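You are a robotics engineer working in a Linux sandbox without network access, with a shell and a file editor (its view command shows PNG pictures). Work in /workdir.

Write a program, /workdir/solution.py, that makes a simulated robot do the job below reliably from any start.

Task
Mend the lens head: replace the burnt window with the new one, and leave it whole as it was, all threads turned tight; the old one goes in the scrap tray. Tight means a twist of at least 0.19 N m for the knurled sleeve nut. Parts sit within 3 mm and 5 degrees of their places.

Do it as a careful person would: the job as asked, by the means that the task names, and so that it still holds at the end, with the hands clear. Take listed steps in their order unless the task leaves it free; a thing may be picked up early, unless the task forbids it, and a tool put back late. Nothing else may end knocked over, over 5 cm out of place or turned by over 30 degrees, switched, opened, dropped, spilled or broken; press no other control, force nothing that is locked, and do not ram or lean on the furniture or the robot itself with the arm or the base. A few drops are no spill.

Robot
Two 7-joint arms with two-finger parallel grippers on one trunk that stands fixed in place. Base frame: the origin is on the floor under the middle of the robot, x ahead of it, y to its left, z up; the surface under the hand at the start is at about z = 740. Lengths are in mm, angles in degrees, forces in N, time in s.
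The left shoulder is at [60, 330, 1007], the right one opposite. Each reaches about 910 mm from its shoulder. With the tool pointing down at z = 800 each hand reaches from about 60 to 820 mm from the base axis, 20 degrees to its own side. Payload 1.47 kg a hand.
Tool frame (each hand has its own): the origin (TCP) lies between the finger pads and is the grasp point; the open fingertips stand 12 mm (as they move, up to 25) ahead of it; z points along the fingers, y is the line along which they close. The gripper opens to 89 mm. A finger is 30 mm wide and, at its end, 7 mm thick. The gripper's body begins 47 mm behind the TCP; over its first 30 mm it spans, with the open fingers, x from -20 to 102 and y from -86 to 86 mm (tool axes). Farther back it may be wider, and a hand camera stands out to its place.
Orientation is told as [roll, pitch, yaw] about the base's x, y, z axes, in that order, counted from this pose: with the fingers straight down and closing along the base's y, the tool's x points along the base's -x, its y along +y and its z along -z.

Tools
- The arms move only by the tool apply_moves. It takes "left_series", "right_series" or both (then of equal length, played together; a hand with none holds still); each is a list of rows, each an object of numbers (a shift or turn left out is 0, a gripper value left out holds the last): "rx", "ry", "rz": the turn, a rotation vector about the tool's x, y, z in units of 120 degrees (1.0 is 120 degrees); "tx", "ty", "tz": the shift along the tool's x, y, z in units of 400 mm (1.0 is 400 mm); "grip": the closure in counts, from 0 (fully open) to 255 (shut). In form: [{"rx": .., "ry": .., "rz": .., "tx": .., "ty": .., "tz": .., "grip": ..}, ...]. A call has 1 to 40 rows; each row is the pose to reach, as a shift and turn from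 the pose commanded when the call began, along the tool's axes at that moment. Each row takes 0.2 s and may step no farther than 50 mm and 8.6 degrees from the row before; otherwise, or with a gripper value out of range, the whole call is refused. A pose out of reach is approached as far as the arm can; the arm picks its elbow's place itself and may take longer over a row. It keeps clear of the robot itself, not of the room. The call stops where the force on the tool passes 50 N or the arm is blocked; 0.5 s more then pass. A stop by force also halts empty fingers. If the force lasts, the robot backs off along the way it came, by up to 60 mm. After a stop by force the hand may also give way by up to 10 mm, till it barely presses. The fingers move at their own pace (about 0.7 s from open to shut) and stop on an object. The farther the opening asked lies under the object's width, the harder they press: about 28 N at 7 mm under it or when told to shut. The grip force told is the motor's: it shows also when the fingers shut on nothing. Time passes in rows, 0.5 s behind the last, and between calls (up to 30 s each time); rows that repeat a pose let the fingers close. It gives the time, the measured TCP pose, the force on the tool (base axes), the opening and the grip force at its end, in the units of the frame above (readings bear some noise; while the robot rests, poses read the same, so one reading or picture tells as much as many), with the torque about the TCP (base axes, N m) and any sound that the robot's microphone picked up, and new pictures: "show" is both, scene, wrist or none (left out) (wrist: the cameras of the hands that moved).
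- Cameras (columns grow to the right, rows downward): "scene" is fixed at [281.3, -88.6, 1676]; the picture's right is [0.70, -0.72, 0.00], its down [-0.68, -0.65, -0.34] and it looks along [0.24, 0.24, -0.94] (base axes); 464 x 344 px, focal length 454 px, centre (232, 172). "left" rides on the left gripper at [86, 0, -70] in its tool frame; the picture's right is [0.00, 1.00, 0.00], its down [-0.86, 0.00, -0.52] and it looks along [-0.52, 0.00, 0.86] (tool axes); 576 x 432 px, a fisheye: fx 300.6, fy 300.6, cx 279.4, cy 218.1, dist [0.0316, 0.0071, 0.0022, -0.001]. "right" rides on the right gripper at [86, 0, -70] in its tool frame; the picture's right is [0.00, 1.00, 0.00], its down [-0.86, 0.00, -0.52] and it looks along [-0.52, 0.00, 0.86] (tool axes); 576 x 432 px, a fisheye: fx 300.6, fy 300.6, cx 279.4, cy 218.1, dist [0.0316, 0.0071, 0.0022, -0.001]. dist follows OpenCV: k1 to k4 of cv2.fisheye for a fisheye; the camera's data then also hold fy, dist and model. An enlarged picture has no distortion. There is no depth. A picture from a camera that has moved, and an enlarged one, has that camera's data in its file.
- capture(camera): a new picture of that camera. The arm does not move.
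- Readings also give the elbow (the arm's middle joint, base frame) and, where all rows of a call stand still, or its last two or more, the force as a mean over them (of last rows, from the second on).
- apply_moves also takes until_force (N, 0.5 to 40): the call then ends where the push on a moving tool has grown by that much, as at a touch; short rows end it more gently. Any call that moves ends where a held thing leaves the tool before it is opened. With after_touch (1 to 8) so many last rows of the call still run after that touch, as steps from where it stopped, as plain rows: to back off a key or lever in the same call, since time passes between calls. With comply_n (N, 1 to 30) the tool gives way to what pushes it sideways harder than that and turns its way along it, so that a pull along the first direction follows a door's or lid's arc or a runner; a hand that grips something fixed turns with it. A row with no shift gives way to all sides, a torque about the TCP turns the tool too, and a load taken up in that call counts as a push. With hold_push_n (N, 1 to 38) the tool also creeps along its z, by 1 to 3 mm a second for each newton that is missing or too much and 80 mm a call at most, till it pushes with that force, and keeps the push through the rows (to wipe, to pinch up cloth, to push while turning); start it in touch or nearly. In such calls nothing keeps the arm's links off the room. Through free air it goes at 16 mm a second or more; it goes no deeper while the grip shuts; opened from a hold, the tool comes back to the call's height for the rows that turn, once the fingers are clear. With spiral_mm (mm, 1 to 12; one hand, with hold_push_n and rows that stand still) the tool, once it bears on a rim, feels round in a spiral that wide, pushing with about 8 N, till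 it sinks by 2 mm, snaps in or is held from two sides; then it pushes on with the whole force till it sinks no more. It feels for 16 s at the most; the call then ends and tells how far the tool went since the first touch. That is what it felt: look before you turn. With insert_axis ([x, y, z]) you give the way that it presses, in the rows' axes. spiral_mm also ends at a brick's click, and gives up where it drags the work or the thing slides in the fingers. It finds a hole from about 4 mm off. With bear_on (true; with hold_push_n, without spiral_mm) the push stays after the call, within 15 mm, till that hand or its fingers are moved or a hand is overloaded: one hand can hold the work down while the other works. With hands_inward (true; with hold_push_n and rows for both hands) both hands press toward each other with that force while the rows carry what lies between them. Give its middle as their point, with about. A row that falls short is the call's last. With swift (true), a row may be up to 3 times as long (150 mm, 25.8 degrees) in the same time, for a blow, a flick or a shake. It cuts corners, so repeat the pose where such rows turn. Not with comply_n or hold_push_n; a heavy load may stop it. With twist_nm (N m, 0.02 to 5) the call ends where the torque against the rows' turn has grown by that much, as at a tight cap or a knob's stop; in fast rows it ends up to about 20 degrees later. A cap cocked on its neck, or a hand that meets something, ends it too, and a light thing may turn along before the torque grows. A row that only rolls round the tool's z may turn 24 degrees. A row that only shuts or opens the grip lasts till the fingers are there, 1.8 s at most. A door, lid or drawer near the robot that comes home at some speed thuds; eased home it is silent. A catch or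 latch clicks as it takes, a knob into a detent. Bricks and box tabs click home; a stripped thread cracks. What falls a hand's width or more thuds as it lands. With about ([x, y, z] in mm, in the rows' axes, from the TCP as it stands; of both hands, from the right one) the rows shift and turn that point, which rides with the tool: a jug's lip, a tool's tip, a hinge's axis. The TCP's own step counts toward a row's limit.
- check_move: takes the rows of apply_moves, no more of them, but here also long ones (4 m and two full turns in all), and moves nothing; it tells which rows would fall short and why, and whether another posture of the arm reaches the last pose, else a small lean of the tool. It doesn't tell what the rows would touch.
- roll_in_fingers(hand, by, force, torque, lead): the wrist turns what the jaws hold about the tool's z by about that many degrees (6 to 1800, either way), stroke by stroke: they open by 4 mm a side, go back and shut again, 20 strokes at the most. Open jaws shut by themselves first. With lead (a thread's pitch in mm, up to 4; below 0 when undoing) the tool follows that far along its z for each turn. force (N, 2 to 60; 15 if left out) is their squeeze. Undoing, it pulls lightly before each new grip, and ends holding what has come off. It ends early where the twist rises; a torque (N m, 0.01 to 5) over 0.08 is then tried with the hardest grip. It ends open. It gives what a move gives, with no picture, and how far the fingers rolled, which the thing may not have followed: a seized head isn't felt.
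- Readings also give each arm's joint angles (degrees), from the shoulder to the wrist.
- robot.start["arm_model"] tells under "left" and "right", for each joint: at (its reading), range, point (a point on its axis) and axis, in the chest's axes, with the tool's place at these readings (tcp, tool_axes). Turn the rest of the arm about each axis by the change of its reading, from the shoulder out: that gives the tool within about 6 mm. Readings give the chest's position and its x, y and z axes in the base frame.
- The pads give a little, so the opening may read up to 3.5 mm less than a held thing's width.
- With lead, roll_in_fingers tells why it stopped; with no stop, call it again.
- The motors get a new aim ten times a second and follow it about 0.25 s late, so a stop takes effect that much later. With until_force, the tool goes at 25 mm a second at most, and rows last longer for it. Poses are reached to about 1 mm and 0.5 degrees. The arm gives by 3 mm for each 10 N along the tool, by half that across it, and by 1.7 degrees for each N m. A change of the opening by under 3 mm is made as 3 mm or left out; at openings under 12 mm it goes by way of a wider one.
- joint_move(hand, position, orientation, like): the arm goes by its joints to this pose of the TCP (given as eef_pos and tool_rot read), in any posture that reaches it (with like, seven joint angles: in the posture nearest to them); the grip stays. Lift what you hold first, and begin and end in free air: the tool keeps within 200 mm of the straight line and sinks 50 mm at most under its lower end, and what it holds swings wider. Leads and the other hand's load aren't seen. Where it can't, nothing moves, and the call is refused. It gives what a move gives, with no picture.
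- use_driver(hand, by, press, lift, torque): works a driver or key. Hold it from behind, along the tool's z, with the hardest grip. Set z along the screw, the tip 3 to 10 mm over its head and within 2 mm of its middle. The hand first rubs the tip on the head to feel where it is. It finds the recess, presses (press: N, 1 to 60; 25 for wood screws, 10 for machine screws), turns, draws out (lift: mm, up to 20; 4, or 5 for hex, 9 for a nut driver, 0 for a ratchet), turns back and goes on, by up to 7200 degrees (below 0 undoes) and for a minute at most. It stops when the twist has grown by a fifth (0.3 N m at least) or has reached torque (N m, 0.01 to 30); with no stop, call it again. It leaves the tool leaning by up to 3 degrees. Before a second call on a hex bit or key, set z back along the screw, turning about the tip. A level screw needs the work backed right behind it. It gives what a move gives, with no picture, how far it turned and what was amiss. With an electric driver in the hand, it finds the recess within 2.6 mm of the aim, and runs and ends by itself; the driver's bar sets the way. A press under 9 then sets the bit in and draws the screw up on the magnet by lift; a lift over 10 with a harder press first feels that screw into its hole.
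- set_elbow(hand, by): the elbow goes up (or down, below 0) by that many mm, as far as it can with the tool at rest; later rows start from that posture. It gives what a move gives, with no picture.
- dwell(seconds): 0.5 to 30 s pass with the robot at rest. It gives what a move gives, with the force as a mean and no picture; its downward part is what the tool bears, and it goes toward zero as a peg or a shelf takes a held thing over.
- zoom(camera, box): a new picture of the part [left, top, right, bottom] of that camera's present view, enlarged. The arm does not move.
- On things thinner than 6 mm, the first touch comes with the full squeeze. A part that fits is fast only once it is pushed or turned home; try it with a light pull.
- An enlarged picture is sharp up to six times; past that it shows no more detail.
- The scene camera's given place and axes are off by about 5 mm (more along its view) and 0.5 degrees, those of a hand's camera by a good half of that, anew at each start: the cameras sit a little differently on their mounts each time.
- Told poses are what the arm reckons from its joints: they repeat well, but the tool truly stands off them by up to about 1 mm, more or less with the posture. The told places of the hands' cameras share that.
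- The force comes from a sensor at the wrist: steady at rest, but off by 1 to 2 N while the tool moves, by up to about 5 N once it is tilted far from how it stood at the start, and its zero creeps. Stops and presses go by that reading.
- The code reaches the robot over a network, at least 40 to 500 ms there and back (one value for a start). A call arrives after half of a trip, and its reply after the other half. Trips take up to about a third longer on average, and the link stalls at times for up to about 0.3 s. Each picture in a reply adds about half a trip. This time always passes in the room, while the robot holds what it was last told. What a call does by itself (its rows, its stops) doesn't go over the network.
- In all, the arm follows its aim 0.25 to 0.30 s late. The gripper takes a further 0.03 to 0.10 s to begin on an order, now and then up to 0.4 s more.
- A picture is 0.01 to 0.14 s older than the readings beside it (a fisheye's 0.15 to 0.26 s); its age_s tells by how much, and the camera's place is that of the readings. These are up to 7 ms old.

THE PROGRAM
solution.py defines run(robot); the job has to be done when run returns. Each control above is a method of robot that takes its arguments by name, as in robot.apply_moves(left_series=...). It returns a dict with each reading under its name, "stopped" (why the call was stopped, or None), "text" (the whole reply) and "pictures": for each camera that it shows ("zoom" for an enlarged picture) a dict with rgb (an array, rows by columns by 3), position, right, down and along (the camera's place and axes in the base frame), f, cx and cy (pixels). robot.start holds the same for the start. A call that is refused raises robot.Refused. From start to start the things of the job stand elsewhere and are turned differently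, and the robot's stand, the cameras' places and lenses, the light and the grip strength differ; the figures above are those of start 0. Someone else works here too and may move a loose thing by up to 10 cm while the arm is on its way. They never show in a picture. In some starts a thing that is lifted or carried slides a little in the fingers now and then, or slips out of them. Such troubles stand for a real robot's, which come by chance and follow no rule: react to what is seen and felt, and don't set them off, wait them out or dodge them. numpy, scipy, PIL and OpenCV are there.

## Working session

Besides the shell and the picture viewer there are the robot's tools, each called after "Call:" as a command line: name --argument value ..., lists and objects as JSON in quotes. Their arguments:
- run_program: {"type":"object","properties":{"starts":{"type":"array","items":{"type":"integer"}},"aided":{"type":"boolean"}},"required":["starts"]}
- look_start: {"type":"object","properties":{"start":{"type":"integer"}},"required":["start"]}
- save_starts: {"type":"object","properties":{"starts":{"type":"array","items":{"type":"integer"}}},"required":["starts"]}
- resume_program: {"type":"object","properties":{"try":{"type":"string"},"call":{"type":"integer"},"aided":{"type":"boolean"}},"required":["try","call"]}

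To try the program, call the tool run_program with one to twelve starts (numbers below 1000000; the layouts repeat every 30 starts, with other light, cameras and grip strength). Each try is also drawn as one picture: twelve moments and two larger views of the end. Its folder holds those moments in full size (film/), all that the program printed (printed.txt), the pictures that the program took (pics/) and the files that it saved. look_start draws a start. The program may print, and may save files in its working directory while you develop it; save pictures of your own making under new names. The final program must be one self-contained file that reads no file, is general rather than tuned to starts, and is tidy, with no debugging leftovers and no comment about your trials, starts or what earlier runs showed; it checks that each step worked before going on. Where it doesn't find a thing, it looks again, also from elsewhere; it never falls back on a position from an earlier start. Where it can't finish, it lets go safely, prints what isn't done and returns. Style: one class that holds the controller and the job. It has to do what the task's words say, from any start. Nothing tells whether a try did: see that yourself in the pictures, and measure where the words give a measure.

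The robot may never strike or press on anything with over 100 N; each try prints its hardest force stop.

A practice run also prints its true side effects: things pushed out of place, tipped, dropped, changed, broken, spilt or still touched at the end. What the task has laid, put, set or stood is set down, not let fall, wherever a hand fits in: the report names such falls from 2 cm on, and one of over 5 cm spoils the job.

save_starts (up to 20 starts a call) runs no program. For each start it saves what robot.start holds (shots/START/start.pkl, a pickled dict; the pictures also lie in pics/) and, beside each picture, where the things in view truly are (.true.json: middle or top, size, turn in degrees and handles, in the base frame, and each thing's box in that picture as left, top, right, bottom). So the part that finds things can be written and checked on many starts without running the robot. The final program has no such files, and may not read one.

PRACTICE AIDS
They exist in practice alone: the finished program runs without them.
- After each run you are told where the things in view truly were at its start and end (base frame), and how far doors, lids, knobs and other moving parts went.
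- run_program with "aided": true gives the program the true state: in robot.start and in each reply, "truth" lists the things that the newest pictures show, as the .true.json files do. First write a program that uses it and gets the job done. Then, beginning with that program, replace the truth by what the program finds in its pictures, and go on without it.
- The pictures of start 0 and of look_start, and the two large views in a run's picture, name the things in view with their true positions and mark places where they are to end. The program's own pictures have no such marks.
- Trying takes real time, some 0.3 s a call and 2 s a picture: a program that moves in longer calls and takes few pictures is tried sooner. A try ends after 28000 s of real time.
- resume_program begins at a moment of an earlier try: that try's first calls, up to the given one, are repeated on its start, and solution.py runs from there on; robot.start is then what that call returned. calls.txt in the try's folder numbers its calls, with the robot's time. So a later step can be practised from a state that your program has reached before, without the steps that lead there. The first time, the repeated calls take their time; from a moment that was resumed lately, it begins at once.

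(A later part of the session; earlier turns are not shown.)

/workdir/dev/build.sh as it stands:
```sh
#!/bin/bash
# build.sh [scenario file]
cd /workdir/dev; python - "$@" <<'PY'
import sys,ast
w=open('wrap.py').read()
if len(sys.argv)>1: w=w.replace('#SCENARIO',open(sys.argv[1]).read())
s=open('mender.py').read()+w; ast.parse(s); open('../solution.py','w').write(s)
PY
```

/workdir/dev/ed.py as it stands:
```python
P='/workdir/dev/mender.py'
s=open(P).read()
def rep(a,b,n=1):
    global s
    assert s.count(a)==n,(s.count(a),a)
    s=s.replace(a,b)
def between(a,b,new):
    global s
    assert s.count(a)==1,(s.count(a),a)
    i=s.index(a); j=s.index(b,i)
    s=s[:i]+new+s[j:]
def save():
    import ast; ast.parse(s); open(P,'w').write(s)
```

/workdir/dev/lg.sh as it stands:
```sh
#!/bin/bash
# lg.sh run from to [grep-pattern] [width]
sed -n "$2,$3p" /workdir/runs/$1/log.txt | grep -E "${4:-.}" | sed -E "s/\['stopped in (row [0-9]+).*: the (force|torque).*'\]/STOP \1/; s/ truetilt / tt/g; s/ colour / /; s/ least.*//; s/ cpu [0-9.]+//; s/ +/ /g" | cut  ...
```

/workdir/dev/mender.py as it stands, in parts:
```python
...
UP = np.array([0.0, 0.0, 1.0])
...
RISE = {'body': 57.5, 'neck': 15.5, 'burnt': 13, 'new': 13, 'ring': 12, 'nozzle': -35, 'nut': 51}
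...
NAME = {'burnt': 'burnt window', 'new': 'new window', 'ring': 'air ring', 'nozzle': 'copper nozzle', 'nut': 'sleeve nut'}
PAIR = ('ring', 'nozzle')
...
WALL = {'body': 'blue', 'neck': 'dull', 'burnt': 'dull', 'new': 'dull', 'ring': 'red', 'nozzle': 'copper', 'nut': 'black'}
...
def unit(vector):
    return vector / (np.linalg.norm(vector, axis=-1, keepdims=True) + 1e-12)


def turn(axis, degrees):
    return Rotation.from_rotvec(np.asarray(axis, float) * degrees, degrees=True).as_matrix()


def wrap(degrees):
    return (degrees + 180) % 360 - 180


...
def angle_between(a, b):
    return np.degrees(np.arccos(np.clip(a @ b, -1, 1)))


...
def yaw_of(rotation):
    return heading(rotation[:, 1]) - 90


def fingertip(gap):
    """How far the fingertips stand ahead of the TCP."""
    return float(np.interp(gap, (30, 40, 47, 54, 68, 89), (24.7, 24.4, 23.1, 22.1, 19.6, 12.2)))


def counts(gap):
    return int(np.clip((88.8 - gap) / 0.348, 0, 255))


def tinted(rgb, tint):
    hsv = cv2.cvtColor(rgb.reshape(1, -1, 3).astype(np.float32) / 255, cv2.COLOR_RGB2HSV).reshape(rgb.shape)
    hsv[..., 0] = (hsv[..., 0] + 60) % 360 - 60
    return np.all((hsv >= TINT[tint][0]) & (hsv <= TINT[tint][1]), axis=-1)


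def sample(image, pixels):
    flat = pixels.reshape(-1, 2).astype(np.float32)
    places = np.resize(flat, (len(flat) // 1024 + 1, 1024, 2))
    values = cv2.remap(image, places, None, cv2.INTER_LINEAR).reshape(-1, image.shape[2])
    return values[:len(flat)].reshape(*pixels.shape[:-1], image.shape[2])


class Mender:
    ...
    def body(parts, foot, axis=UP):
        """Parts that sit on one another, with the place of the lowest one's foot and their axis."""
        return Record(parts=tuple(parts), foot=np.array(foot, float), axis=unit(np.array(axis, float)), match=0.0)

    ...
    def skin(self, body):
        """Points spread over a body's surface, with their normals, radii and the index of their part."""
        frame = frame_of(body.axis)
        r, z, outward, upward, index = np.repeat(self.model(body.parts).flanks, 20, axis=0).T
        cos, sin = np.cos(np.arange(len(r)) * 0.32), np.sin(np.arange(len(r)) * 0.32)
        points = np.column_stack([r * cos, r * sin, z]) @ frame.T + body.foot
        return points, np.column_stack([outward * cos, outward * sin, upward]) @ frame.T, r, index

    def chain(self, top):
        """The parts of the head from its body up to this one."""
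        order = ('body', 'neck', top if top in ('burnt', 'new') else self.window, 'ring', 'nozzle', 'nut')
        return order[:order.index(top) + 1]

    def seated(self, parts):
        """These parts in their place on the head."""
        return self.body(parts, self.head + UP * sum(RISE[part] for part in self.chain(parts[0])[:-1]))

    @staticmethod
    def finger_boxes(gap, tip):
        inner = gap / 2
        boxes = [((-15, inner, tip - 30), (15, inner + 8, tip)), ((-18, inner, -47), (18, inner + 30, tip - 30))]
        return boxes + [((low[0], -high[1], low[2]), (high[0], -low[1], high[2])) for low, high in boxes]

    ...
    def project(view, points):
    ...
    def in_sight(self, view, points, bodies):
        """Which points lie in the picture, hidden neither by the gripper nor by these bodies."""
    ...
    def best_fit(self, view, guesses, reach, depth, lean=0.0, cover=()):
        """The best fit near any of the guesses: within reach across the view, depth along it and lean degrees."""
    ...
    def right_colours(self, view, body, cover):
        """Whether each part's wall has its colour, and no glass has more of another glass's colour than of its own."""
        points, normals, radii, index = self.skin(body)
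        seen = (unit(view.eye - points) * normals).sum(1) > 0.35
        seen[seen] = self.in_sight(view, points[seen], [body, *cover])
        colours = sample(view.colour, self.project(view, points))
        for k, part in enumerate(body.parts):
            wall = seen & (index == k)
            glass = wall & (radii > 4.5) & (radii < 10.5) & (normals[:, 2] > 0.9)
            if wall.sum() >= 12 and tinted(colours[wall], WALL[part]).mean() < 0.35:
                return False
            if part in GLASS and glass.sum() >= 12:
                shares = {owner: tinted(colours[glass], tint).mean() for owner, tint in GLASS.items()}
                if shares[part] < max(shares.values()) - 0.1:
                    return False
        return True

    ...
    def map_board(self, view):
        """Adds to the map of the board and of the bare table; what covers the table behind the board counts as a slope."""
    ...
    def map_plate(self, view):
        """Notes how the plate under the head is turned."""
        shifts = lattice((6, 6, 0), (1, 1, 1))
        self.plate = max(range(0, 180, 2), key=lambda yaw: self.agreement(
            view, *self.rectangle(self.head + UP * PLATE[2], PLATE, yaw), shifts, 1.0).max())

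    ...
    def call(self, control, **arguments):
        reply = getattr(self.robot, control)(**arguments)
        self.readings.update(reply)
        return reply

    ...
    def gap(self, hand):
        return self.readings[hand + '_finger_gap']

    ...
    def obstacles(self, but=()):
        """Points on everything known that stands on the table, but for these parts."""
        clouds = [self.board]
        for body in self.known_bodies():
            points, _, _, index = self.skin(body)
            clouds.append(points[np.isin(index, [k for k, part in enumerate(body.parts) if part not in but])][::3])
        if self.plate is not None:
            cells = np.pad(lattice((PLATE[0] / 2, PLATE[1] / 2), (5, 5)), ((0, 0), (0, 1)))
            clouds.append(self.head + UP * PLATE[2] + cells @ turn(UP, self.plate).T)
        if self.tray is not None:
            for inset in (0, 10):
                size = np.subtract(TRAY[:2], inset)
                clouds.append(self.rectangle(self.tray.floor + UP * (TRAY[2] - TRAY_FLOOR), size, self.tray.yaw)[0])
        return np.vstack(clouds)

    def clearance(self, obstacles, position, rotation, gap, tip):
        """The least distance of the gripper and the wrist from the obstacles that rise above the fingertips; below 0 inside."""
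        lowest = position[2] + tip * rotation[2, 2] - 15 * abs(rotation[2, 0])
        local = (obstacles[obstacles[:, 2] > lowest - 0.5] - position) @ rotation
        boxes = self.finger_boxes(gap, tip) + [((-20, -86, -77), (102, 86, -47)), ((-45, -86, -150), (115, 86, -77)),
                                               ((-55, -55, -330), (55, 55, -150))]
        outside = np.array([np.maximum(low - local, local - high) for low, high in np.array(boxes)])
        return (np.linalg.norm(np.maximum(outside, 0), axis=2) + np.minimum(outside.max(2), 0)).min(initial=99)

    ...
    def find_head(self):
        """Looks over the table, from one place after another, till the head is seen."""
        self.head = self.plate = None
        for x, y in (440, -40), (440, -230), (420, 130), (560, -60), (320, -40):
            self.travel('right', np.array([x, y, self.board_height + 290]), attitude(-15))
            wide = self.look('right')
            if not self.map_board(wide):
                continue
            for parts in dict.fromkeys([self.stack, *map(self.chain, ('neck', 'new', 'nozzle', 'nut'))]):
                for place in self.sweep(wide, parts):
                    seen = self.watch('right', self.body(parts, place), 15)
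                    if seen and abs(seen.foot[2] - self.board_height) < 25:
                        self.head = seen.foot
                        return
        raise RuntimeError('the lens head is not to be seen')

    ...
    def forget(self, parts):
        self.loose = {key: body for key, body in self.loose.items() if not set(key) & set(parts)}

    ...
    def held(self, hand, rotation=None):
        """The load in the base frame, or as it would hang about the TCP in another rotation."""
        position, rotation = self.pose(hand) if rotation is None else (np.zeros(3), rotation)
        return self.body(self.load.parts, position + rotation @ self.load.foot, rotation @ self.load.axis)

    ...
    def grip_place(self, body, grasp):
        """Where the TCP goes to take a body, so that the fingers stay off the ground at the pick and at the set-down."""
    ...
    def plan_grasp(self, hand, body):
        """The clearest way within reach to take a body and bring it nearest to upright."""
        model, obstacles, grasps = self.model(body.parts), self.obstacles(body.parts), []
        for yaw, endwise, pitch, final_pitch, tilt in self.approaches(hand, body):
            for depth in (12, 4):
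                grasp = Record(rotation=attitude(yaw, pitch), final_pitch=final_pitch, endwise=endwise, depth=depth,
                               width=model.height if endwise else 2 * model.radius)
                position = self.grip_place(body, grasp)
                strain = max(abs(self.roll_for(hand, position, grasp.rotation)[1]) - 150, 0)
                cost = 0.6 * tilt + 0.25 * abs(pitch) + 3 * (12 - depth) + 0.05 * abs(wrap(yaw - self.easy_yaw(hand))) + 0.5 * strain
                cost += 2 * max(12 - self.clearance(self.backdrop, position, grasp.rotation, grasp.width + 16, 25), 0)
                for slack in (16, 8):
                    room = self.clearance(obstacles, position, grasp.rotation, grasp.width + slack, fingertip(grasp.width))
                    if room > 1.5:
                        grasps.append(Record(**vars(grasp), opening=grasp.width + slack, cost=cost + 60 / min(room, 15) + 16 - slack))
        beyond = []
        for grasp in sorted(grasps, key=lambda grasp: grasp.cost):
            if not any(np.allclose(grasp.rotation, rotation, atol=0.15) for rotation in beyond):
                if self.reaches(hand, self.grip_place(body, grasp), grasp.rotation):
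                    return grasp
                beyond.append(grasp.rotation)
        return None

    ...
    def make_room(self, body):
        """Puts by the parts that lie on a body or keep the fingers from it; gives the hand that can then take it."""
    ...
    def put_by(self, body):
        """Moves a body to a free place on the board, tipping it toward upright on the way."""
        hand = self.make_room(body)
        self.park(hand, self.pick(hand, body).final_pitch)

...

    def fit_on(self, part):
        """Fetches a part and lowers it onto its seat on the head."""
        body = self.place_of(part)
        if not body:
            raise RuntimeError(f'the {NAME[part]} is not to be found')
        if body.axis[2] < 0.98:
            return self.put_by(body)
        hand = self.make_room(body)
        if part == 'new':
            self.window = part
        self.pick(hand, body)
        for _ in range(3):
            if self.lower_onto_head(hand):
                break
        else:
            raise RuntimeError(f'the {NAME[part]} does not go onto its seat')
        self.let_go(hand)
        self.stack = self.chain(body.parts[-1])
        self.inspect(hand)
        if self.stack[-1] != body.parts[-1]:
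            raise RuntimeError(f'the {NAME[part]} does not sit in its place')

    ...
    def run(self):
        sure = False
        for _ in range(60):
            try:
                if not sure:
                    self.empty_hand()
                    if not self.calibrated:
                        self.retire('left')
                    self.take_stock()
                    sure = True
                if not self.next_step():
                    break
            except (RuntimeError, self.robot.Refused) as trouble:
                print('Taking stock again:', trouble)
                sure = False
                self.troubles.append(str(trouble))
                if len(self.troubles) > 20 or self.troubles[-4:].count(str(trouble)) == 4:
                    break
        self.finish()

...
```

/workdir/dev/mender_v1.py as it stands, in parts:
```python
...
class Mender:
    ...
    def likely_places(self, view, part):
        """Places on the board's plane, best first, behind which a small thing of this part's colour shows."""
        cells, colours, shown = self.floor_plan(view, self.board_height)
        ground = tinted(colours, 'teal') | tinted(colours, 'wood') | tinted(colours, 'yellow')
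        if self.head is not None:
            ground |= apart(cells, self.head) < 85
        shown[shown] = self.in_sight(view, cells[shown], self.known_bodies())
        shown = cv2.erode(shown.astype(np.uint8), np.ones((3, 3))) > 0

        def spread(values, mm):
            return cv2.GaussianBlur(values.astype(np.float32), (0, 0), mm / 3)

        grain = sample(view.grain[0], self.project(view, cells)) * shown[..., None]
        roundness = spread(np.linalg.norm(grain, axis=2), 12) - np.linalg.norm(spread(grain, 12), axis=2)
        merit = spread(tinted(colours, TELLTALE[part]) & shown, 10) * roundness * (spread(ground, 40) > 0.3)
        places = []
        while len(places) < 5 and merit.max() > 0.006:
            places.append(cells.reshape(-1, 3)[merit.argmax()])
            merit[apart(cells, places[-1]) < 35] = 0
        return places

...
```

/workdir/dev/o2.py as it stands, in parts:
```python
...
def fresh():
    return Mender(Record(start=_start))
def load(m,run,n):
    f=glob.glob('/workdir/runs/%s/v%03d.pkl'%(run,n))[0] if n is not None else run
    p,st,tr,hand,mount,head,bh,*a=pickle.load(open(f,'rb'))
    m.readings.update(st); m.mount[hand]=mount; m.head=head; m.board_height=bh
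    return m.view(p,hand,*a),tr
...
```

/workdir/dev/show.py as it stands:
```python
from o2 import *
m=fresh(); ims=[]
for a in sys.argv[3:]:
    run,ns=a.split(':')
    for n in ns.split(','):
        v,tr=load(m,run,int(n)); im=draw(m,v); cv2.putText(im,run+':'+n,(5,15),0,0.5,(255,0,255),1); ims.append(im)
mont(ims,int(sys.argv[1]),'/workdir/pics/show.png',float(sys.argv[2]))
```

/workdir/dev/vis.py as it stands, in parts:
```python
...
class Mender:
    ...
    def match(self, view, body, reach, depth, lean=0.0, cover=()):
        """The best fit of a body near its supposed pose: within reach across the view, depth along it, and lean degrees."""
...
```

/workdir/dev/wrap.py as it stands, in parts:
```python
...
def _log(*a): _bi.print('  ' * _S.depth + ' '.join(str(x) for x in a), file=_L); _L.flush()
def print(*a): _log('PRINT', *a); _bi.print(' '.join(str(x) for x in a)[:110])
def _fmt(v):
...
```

```bash
cd /workdir; n=$(grep -n "right hand was stopped" runs/019_start45/log.txt | head -1 | cut -d: -f1); dev/lg.sh 019_start45 $((n+60)) $((n+150)) '' 230; cd dev; python show.py 3 0.9 019_start12:49,50,55
```

```text
 < line_up = (grasp(yaw -35 pitch 0->0 end False depth 12 open 57 cost 5), <new [ 495.8 -155.6 751.3] tilt 0.1 hd 32 m 0.74 err [-0.2 -0.6 -0.7] tt0>)
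 > close_in (right, <new [ 495.8 -155.6 751.3] tilt 0.1 hd 32 m 0.74 err [-0.2 -0.6 -0.7] tt0>, grasp(yaw -35 pitch 0->0 end False depth 12 open 57 cost 5))
 #195 315.9 r 7 [495.9, -155.9, 779.1] [0.0, 0.1, -34.9] F [-0.2, -0.2, 0.0] Tz 0.0 gap 57.3 J7 -148.4 el 1248 
 #196 317.6 r 1 g255 [495.4, -155.4, 779.1] [0.0, 0.1, -34.9] F [-0.1, -0.2, 0.3] Tz 0.0 gap 40.5 J7 -148.2 el 1248 
 > draw_off (right, <new [ 495.8 -155.6 751.3] tilt 0.1 hd 32 m 0.74 err [-0.2 -0.6 -0.7] tt0>)
 #197 319.0 r 4 [495.7, -155.7, 787.4] [0.1, 0.0, -35.0] F [-0.3, -0.1, -0.3] Tz 0.0 gap 40.5 J7 -148.2 el 1251 new [ 496 -155 770] t0
 < draw_off = True
 < pick = grasp(yaw -35 pitch 0->0 end False depth 12 open 57 cost 5)
 > lower_onto_head (right)
 #198 320.8 r 6 [495.9, -155.3, 875.5] [-0.2, 0.1, -35.0] F [0.0, -0.2, -0.4] Tz 0.0 gap 40.5 J7 -137.7 el 1281 new [ 496 -155 858] t0
 #199 323.0 r 8 [517.0, -21.0, 876.4] [0.0, -0.1, -45.0] F [-0.2, -0.2, -0.4] Tz -0.01 gap 40.5 J7 -121.1 el 1236 new [517 -20 859] t0
 #200 324.0 r 2 [517.2, -19.9, 869.4] [0.0, -0.1, -45.0] F [-0.4, -0.2, -0.4] Tz 0.0 gap 40.5 J7 -121.4 el 1235 new [517 -19 852] t0
 > check_load (right)
 recognise view61 <new [517.4 -19.9 841. ] tilt 0.3 hd 126 m 0.69 err [ 0.3 -0.8 -1. ] tt0> True
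 load [-0.1 0.1 28.4] [0.2 0. ]
 recognise view62 <body+neck [517. -20.5 750.9] tilt 0.4 hd 101 m 0.82 err [-0.1 -0.4 -1.1] tt0> True
 #203 325.6 r 2 [516.8, -20.5, 861.8] [0.0, -0.1, -45.0] F [-0.1, 0.1, -0.2] Tz 0.0 gap 40.5 J7 -121.7 el 1233 new [517 -20 844] t0
 #204 327.5 r 7 [517.2, -20.4, 851.8] [0.0, -0.1, -45.0] F [-0.3, 0.1, 0.0] Tz 0.0 gap 40.0 J7 -122.7 el 1229 STOP row 7 new [517 -20 834] t0
 < lower_onto_head = True
 > let_go (right)
 #205 328.5 r 1 g97 [517.2, -20.4, 851.8] [0.0, -0.1, -45.0] F [-0.1, 0.1, 0.0] Tz 0.0 gap 55.7 J7 -122.7 el 1229 
 #206 329.9 r 4 [517.2, -20.4, 885.4] [0.0, -0.1, -45.0] F [-0.2, -0.2, -0.3] Tz -0.01 gap 55.7 J7 -120.5 el 1240 
 > inspect (right)
 #207 331.1 r 3 [517.3, -20.9, 945.7] [0.0, -0.1, -45.0] F [0.0, 0.0, 0.0] Tz -0.01 gap 55.7 J7 -117.9 el 1253 
 recognise view63 <body [517.2 -21. 749.8] tilt 0.0 hd 80 m 0.00> True
 > find_head ()
 #209 332.3 r 2 [516.6, -20.5, 967.2] [0.0, -0.1, -44.9] F [-0.3, 0.0, -0.2] Tz -0.01 gap 55.7 J7 -116.8 el 1256 
 #210 333.9 r 5 [440.1, -40.1, 1040.3] [0.0, 0.0, -15.2] F [-0.1, 0.2, 0.0] Tz -0.01 gap 55.7 J7 -127.1 el 1299 
 < sweep (view64, (body, neck, new)) = ([516. -21. 750.2], [402. -24. 750.2], [ 396. -105. 750.2])
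 recognise view65 <body+neck+new [517.1 -20.6 751.9] tilt 0.0 hd -99 m 0.94 err [ 0.1 -0.6 -0.1] tt0> True
 #213 336.4 r 5 [517.0, -20.3, 944.3] [0.1, 0.0, -44.9] F [-0.1, 0.0, 0.0] Tz -0.01 gap 55.7 J7 -118.6 el 1252 
 recognise view66 <body [517.3 -19.8 750.7] tilt 0.0 hd 124 m 0.93 err [ 0.3 0.2 -1.3] tt0> True
 recognise view66 <new [517.7 -19.8 823.8] tilt 0.2 hd -136 m 0.87 err [ 0.6 0.2 -1.2] tt0> True
 recognise view66 <new [517.8 -19.8 823.7] tilt 0.7 hd -139 m 0.88 err [ 0.7 0.1 -1.3] tt0> True
 < uppermost (view66) = <new [517.7 -19.8 823.8] tilt 0.2 hd -136 m 0.87 err [ 0.6 0.2 -1.2] tt0>
 stack ('body', 'neck', 'new') askew None head [517.4 -20. 750.2] loose (<burnt [528.1 224.3 754.3] tilt 0.3 hd -52 m 0.90 err [ 0.2 0.3 -1.7] tt0>, <nut [408.5 -24.6 751.8] tilt 0.1 hd -145 m 0.96 err [-0.5 -0.6 -0.2] tt0>, <ring
> fit_on (ring)
 > make_room (<ring+nozzle [ 407.5 -123.9 750.8] tilt 0.2 hd 80 m 0.88 err [-0.5 -0.9 -1.2] tt0>)
 < reaches (right, [ 407.5 -123.9 778. ], R(yaw -45 pitch 0.0)) = True
 < plan_grasp (right, <ring+nozzle [ 407.5 -123.9 750.8] tilt 0.2 hd 80 m 0.88 err [-0.5 -0.9 -1.2] tt0>) = grasp(yaw -45 pitch 0->0 end False depth 12 open 57 cost 4)
 < reaches (right, [ 407.5 -123.9 778. ], R(yaw -45 pitch 0.0)) = True
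 < plan_grasp (right, <ring+nozzle [ 407.5 -123.9 750.8] tilt 0.2 hd 80 m 0.88 err [-0.5 -0.9 -1.2] tt0>) = grasp(yaw -45 pitch 0->0 end False depth 12 open 57 cost 4)
 < make_room = right
 > pick (right, <ring+nozzle [ 407.5 -123.9 750.8] tilt 0.2 hd 80 m 0.88 err [-0.5 -0.9 -1.2] tt0>)
 > line_up (right, <ring+nozzle [ 407.5 -123.9 750.8] tilt 0.2 hd 80 m 0.88 err [-0.5 -0.9 -1.2] tt0>)
 < reaches (right, [ 407.5 -123.9 778. ], R(yaw -45 pitch 0.0)) = True
 < plan_grasp (right, <ring+nozzle [ 407.5 -123.9 750.8] tilt 0.2 hd 80 m 0.88 err [-0.5 -0.9 -1.2] tt0>) = grasp(yaw -45 pitch 0->0 end False depth 12 open 57 cost 4)
 #218 339.8 r 5 [407.8, -124.1, 890.7] [0.0, 0.1, -45.1] F [0.0, 0.4, 0.5] Tz -0.01 gap 55.7 J7 -88.9 el 1293 
 #219 340.9 r 3 [407.0, -123.9, 835.4] [0.0, -0.2, -45.0] F [-0.5, -0.4, -0.5] Tz 0.01 gap 55.7 J7 -102.6 el 1300 
 > behold (right, <ring+nozzle [ 407.5 -123.9 750.8] tilt 0.2 hd 80 m 0.88 err [-0.5 -0.9 -1.2] tt0>, ())
 recognise view67 <ring+nozzle [ 407.8 -124.5 750.8] tilt 0.2 hd 102 m 0.89 err [-0.2 -1.5 -1.2] tt0> True
Traceback (most recent call last):
 File "solution.py", line 1458, in run
 try: m.run()
 ~~~~~^^
 File "solution.py", line 1342, in run
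 if not self.next_step():
 ~~~~~~~~~~~~~~^^
 File "solution.py", line 1309, in next_step
 self.fit_on({'neck': 'new', 'new': 'ring', 'ring': 'nozzle', 'nozzle': 'nut'}[top])
 ~~~~~~~~~~~^^^^^^^^^^^^^^^^^^^^^^^^^^^^^^^^^^^^^^^^^^^^^^^^^^^^^^^^^^^^^^^^^^^^^^^^
 File "solution.py", line 1429, in g
 try: r = f(self, *a, **k)
 ~^^^^^^^^^^^^^^^
 File "solution.py", line 1258, in fit_on
 self.pick(hand, body)
 ~~~~~~~~~^^^^^^^^^^^^
 File "solution.py", line 1429, in g
 try: r = f(self, *a, **k)
 ~^^^^^^^^^^^^^^^
 File "solution.py", line 1056, in pick
 grasp, body = self.line_up(hand, body)
 ~~~~~~~~~~~~^^^^^^^^^^^^
 File "solution.py", line 1429, in g
 try: r = f(self, *a, **k)
 ~^^^^^^^^^^^^^^^
 File "solution.py", line 1021, in line_up
 before, body = body, self.behold(hand, body, cover)
 ~~~~~~~~~~~^^^^^^^^^^^^^^^^^^^
 File "solution.py", line 1429, in g
 try: r = f(self, *a, **k)
 ~^^^^^^^^^^^^^^^
 File "solution.py", line 1006, in behold
 seen.foot[2] += np.clip((self.ground(points, -8) - points[:, 2]).max(), 0, 4)
 ~~~~~~~~~~~^^^^^^^^^^^^
 File "solution.py", line 560, in ground
 on_plate = np.all(abs((points - self.head) @ turn(UP, self.plate))[..., :2] < np.divide(PLATE[:2], 2) + margin, axis=-1)
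 ~~~~^^^^^^^^^^^^^^^^
 File "solution.py", line 69, in turn
 return Rotation.from_rotvec(np.asarray(axis, float) * degrees, degrees=True).as_matrix()
 ~~~~~~~~~~~~~~~~~~~~~~~~^~~~~~~~~
```

View /workdir/pics/show.png

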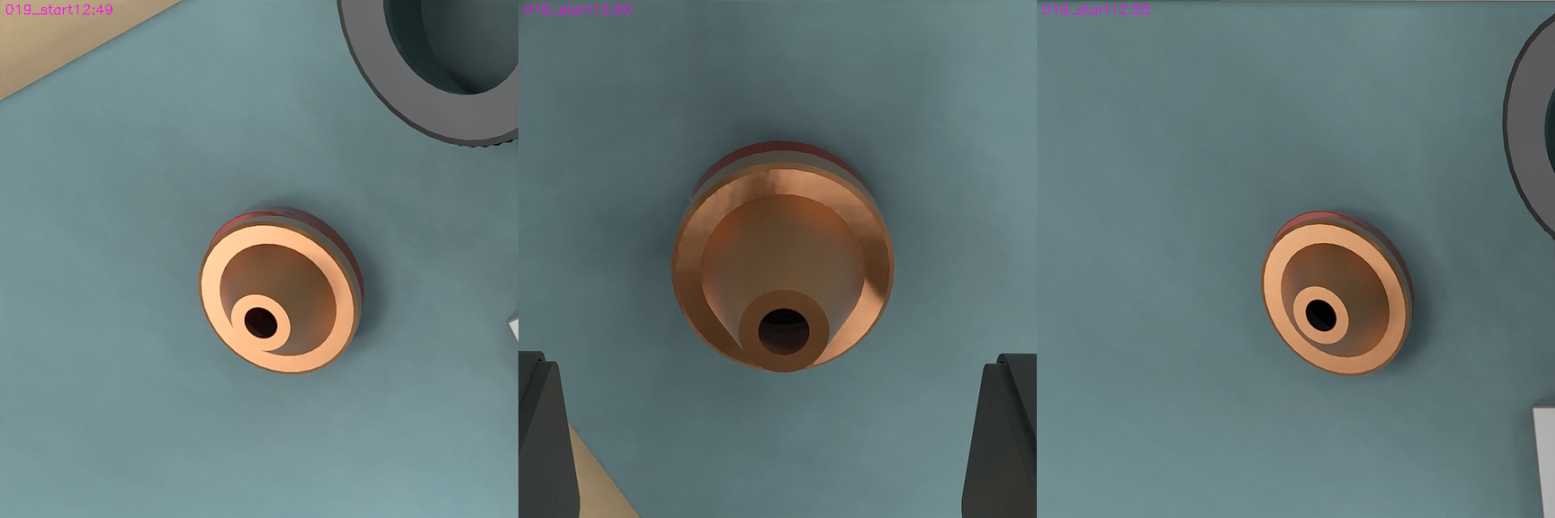

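```bash
cd /workdir/dev; cat > c1.py <<'EOF'
from o2 import *
m=fresh()
def shares(v,body,cover=()):
    points, normals, radii, index = m.skin(body)
    seen = (unit(v.eye - points) * normals).sum(1) > 0.35
    seen[seen] = m.in_sight(v, points[seen], [body, *cover])
    colours = sample(v.colour, m.project(v, points))
    for k,part in enumerate(body.parts):
        w=seen&(index==k)
        if not w.any(): print(part,0); continue
        hsv=cv2.cvtColor(colours[w].reshape(1,-1,3).astype(np.float32)/255,cv2.COLOR_RGB2HSV)[0]; hsv[:,0]=(hsv[:,0]+60)%360-60
        print(part,w.sum(),'share %.2f'%tinted(colours[w],WALL[part]).mean(), *[np.round(np.percentile(hsv[:,i],[10,50,90]),2).tolist() for i in range(3)])
if __name__=='__main__':
  for n in (49,50,51,55):
    v,tr=load(m,'019_start12',n)
    ax=turn(UP,64)@turn((0,1,0),11)@UP
    b=m.best_fit(v,[m.body(PAIR,(486.9,-140.4,754.8),ax)],5,5,5); print(n,b.match); shares(v,b)
    nz=m.best_fit(v,[m.body(('nozzle',),b.foot+12*b.axis,ax)],5,5,5); print(nz.match); shares(v,nz)
EOF
python c1.py
```

```text
49 0.8779475381964073
ring 0
nozzle 236 share 0.93 [20.66, 24.31, 27.86] [0.53, 0.6, 0.71] [0.27, 0.37, 1.0]
0.9028129155622162
nozzle 230 share 0.92 [20.91, 24.29, 28.36] [0.52, 0.6, 0.72] [0.27, 0.38, 1.0]
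50 0.9088708609586585
ring 12 share 0.00 [-60.0, 0.0, 23.41] [0.5, 0.58, 0.73] [0.01, 0.01, 0.22]
nozzle 218 share 0.97 [20.82, 23.41, 28.33] [0.55, 0.66, 0.76] [0.22, 0.25, 0.41]
0.917803166880393
nozzle 215 share 0.96 [20.82, 23.41, 28.42] [0.56, 0.67, 0.76] [0.21, 0.25, 0.39]
51 0.9020420839237883
ring 12 share 0.00 [0.0, 22.07, 30.0] [0.52, 0.67, 1.0] [0.01, 0.01, 0.23]
nozzle 218 share 0.98 [20.8, 23.25, 27.6] [0.58, 0.66, 0.75] [0.23, 0.26, 0.42]
0.909340803718077
nozzle 215 share 0.98 [20.79, 23.18, 27.69] [0.58, 0.67, 0.75] [0.23, 0.26, 0.41]
55 0.9632742547662838
ring 0
nozzle 228 share 1.00 [20.85, 23.39, 25.56] [0.58, 0.62, 0.73] [0.22, 0.3, 0.78]
0.9857121915148878
nozzle 222 share 1.00 [20.84, 23.47, 26.22] [0.58, 0.62, 0.73] [0.22, 0.3, 0.78]
```

```bash
cd /workdir/dev; python - <<'EOF'
from ed import *
rep("""            wall = seen & (index == k)
            glass = wall & (radii > 4.5) & (radii < 10.5) & (normals[:, 2] > 0.9)
""","""            wall = seen & (index == k) & ((radii > 13) | (part == body.parts[-1]))
            glass = seen & (index == k) & (radii > 4.5) & (radii < 10.5) & (normals[:, 2] > 0.9)
""")
rep("""    def finger_boxes(gap, tip):
        inner = gap / 2
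        boxes = [((-15, inner, tip - 30), (15, inner + 8, tip)), ((-18, inner, -47), (18, inner + 30, tip - 30))]
""","""    def finger_boxes(gap, tip, closing=0):
        \"\"\"The boxes that the fingers fill in the tool's frame, with those that they sweep in closing by so much.\"\"\"
        inner = gap / 2
        boxes = [((-15, inner - closing / 2, tip - 30), (15, inner + 8, tip)), ((-18, inner, -47), (18, inner + 30, tip - 30))]
""")
rep("""    def clearance(self, obstacles, position, rotation, gap, tip):
""","""    def clearance(self, obstacles, position, rotation, gap, tip, closing=0):
""")
rep("""        boxes = self.finger_boxes(gap, tip) + [((-20, -86, -77), (102, 86, -47)), ((-45, -86, -150), (115, 86, -77)),
                                               ((-55, -55, -330), (55, 55, -150))]
""","""        boxes = [*self.finger_boxes(gap, tip, closing), ((-20, -86, -77), (102, 86, -47)), ((-45, -86, -150), (115, 86, -77)),
                 ((-55, -55, -330), (55, 55, -150))]
""")
rep("""grasp.width + slack, fingertip(grasp.width))
""","""grasp.width + slack, fingertip(grasp.width), slack)
""")
rep("""        self.head = self.plate = None
        for x, y in""","""        self.head = None
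        for x, y in""")
rep("""                        self.head = seen.foot
                        return
""","""                        self.head = seen.foot
                        return self.map_plate(wide)
""")
rep("""        if self.plate is not None:
            cells""","""        if self.head is not None:
            cells""")
rep("""            except (RuntimeError, self.robot.Refused) as trouble:
                print('Taking stock again:', trouble)
""","""            except Exception as trouble:
                print('Taking stock again:', trouble)
""")
rep("""            except (RuntimeError, self.robot.Refused) as trouble:
                print('While clearing the hands:', trouble)
""","""            except Exception as trouble:
                print('While clearing the hands:', trouble)
""")
rep("""        if body.axis[2] < 0.98:
            return self.put_by(body)
        hand = self.make_room(body)
""","""        if body.parts == PAIR and (4 < angle_between(body.axis, UP) < 45 or any(NAME['ring'] in text for text in self.troubles)):
            return self.split(body)
        if body.axis[2] < 0.98:
            return self.put_by(body)
        hand = self.make_room(body)
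""")
rep("""    def fit_on(self, part):
""","""    def split(self, pair):
        \"\"\"Takes the nozzle off a ring on which it may not sit rightly.\"\"\"
        self.forget(PAIR)
        self.loose[('ring',)] = self.body(('ring',), pair.foot, pair.axis)
        self.loose[('nozzle',)] = self.body(('nozzle',), pair.foot + pair.axis * RISE['ring'], pair.axis)
        self.put_by(self.loose[('nozzle',)])

    def fit_on(self, part):
""")
save()
EOF
grep -n "def make_room" -A 18 mender.py
```

```text
1132:    def make_room(self, body):
1133-        """Puts by the parts that lie on a body or keep the fingers from it; gives the hand that can then take it."""
1134-        centre = self.centre(body)
1135-        for other in sorted(self.loose.values(), key=lambda other: apart(self.centre(other), centre)):
1136-            distance = apart(self.centre(other), centre)
1137-            if other.parts == body.parts or self.in_tray(other) or distance > 140:
1138-                continue
1139-            if distance < 35 and self.centre(other)[2] > centre[2] or not self.taker(body):
1140-                hand = self.taker(other)
1141-                if hand:
1142-                    self.park(hand, self.pick(hand, other).final_pitch)
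1143-        hand = self.taker(body)
1144-        if not hand:
1145-            raise RuntimeError(f'no hand finds a way to take the {NAME[body.parts[0]]}')
1146-        return hand
1147-
1148-    def put_by(self, body):
1149-        """Moves a body to a free place on the board, tipping it toward upright on the way."""
1150-        hand = self.make_room(body)
```

```bash
cd /workdir/dev; python - <<'EOF'
from ed import *
rep("""    def finger_boxes(gap, tip, closing=0):
        \"\"\"The boxes that the fingers fill in the tool's frame, with those that they sweep in closing by so much.\"\"\"
        inner = gap / 2
        boxes = [((-15, inner - closing / 2, tip - 30), (15, inner + 8, tip)), ((-18, inner, -47), (18, inner + 30, tip - 30))]
""","""    def finger_boxes(gap, tip):
        inner = gap / 2
        boxes = [((-15, inner, tip - 30), (15, inner + 8, tip)), ((-18, inner, -47), (18, inner + 30, tip - 30))]
""")
rep("""    def clearance(self, obstacles, position, rotation, gap, tip, closing=0):
""","""    def clearance(self, obstacles, position, rotation, gap, tip):
""")
rep("""[*self.finger_boxes(gap, tip, closing),""","""[*self.finger_boxes(gap, tip),""")
rep("""                for slack in (16, 8):
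                    room = self.clearance(obstacles, position, grasp.rotation, grasp.width + slack, fingertip(grasp.width), slack)
                    if room > 1.5:
                        grasps.append(Record(**vars(grasp), opening=grasp.width + slack, cost=cost + 60 / min(room, 15) + 16 - slack))
""","""                room = 15
                for slack in (8, 16):
                    room = min(room, self.clearance(obstacles, position, grasp.rotation, grasp.width + slack, fingertip(grasp.width)))
                    if room > 1.5:
                        grasps.append(Record(**vars(grasp), opening=grasp.width + slack, cost=cost + 60 / room + 16 - slack))
""")
rep("""            for inset in (0, 10):
""","""            for inset in (-6, 2, 10):
""")
save()
EOF
cat > t12.py <<'EOF'
from o2 import *
m=fresh(); m.reaches=lambda *a:True
v,tr=load(m,'019_start12',47); m.map_board(v); m.plate=90; m.stack=m.chain('new'); m.window='new'
ax=turn(UP,64)@turn((0,1,0),11)@UP
pair=m.body(PAIR,(486.9,-140.4,754.8),ax)
m.loose[('ring',)] = m.body(('ring',), pair.foot, pair.axis)
m.loose[('nozzle',)] = nz=m.body(('nozzle',), pair.foot + pair.axis * 12, pair.axis)
g=m.plan_grasp('right',nz); print(g and (yaw_of(g.rotation),g.opening,g.cost,g.depth,m.grip_place(nz,g)))
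m.loose={}
m.tray=Record(floor=np.array([577,225,756.]),yaw=90)
for dx in (0,-10,-19,-24,-27):
  out=[]
  for dy in (0,10,19,25,29.5,32):
    b=m.body(('burnt',),(577+dx,225+dy,756)); m.loose={b.parts:b}
    g=m.plan_grasp('left',b); out.append(g and (round(wrap(yaw_of(g.rotation))),round(g.opening),g.depth))
  print(dx,out)
m.loose={}
for parts in (('nut',),PAIR,('new',)):
    m.stack=m.chain(parts[-1]); g=m.plan_grasp('right',m.seated(parts)); print(parts,yaw_of(g.rotation),g.opening,g.cost,g.depth)
EOF
python t12.py
```

```text
(np.float64(-112.00000000000001), np.float64(57.0), np.float64(25.41911088604548), 12, array([ 488.3, -137.5,  789.7]))
0 [(45, 57, 12), (55, 57, 12), (85, 57, 12), (85, 57, 12), (85, 57, 12), None]
-10 [(15, 57, 12), (5, 49, 12), (95, 49, 12), (85, 49, 12), (85, 49, 12), None]
-19 [(5, 57, 12), (5, 49, 12), None, None, None, None]
-24 [(5, 57, 12), (5, 57, 12), None, None, None, None]
-27 [None, None, None, None, None, None]
('nut',) -29.999999999999993 69.8 5.769264657297896 12
('ring', 'nozzle') -29.999999999999993 57.0 6.207524636050739 12
('new',) -29.999999999999993 57.0 6.306809137800695 12
```

```bash
cd /workdir; cat > dev/s1.py <<'EOF'
import re,glob,sys
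for f in sorted(glob.glob('runs/01[3-9]_*/log.txt')+glob.glob('runs/0[2-9]*/log.txt')):
    L=open(f).read().split('\n'); t=t0=0; part=''; last=''
    for i,l in enumerate(L):
        m=re.match(r' *#\d+ ([\d.]+) ',l)
        if m: t=float(m[1]); last=l
        m=re.search(r'> draw_off \(\w+, <(\S+)',l)
        if m: part=m[1]; t0=t
        if 'held thing left' in l and 'PRINT' not in l:
            print(f[5:-8],part,'%.1f'%(t-t0),re.search(r'\[[^\]]+\]',l)[0],l.split("']")[-1][:100], '|', [x[:24] for x in L if x.startswith('PRINT') and ('mended' in x or 'Not done' in x)])
EOF
python dev/s1.py; ls -d runs/01[3-9]_* | wc -l
```

```text
014_start5 nut 10.0 [300.2, 29.1, 827.0]  nut [302  30 777] t0 | []
014_start5 nozzle 3.6 [317.7, -76.7, 818.4]  nozzle [309 -70 770] t179 | []
014_start7 burnt 9.0 [387.6, -262.3, 875.8]  burnt [ 417 -316  761] t0 | []
015_start10 burnt 5.2 [519.4, 206.4, 875.9]  burnt [538 179 761] t0 | []
015_start11 new 1.8 [485.7, -205.5, 790.0]   | []
015_start12 nut 8.9 [452.5, -50.1, 827.5]  nut [452 -50 777] t0 | []
015_start12 ring+nozzle 4.2 [496.1, -127.9, 887.7]  ring [ 491 -116  774] t116; nozzle [ 479 -131  766] t116 | []
015_start16 new 3.8 [520.8, -186.6, 876.0]  new [ 518 -189  761] t0 | []
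018_start12 ring 2.6 [470.4, -171.7, 861.0]  ring [ 466 -169  761] t0 | []
018_start16 nozzle 4.1 [329.2, -260.6, 876.8]  nozzle [ 325 -263  758] t180 | []
018_start40 nut 3.7 [409.1, -14.2, 941.3]  nut [435  48 779] t90 | []
018_start45 nut 3.0 [408.6, -24.5, 916.0]  nut [397 -35 777] t0 | []
019_start12 burnt 2.9 [580.3, 227.3, 878.7]  burnt [569 232 765] t0 | []
019_start12 ring+nozzle 2.8 [488.9, -140.1, 877.0]  ring [ 485 -142  761] t0; nozzle [ 489 -136  785] t11 | []
019_start45 new 2.8 [503.6, -153.0, 863.0]  new [ 496 -155  761] t0 | []
60
```

```bash
cd /workdir/dev; cat > scen4.py <<'EOF'
import os, re
def hooks(m):
    n = int(re.search(r'start(\d+)', os.getcwd())[1]); rng = np.random.default_rng(n + SEED)
    lifts = set(rng.choice(7, DROPS, replace=False).tolist()); st = Record(k=-1, when=None)
    normal, draw = m.play, m.draw_off
    def draw_off(hand, body, *a):
        t = m.readings['time_s']; st.when = None; ok = draw(hand, body, *a)
        if ok:
            st.k += 1
            if st.k in lifts: st.when = m.readings['time_s'] + rng.uniform(0, 1) ** 1.5 * 6
        return ok
    def play(hand, rows, **stop):
        if m.load and st.when and len(rows) > 1 and not stop:
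            k = max(int((st.when - m.readings['time_s']) / 0.2), 0)
            if k < len(rows) + 2:
                st.when = None; k = min(k, len(rows) - 1)
                rows = [dict(r, grip=counts(m.gap(hand) + 8)) if i >= k else r for i, r in enumerate(rows[:k + 3])]
                _log('DROP', _fmt(m.held(hand)), k, len(rows)); m.call('apply_moves', **{hand + '_series': rows}); m.load = None
                m.call('dwell', seconds=1)
                raise RuntimeError('dropped on purpose %d' % st.k)
        return normal(hand, rows, **stop)
    m.play, m.draw_off = play, draw_off
SEED, DROPS = 0, 2
EOF
./build.sh scen4.py
```

```text
(no output)
```

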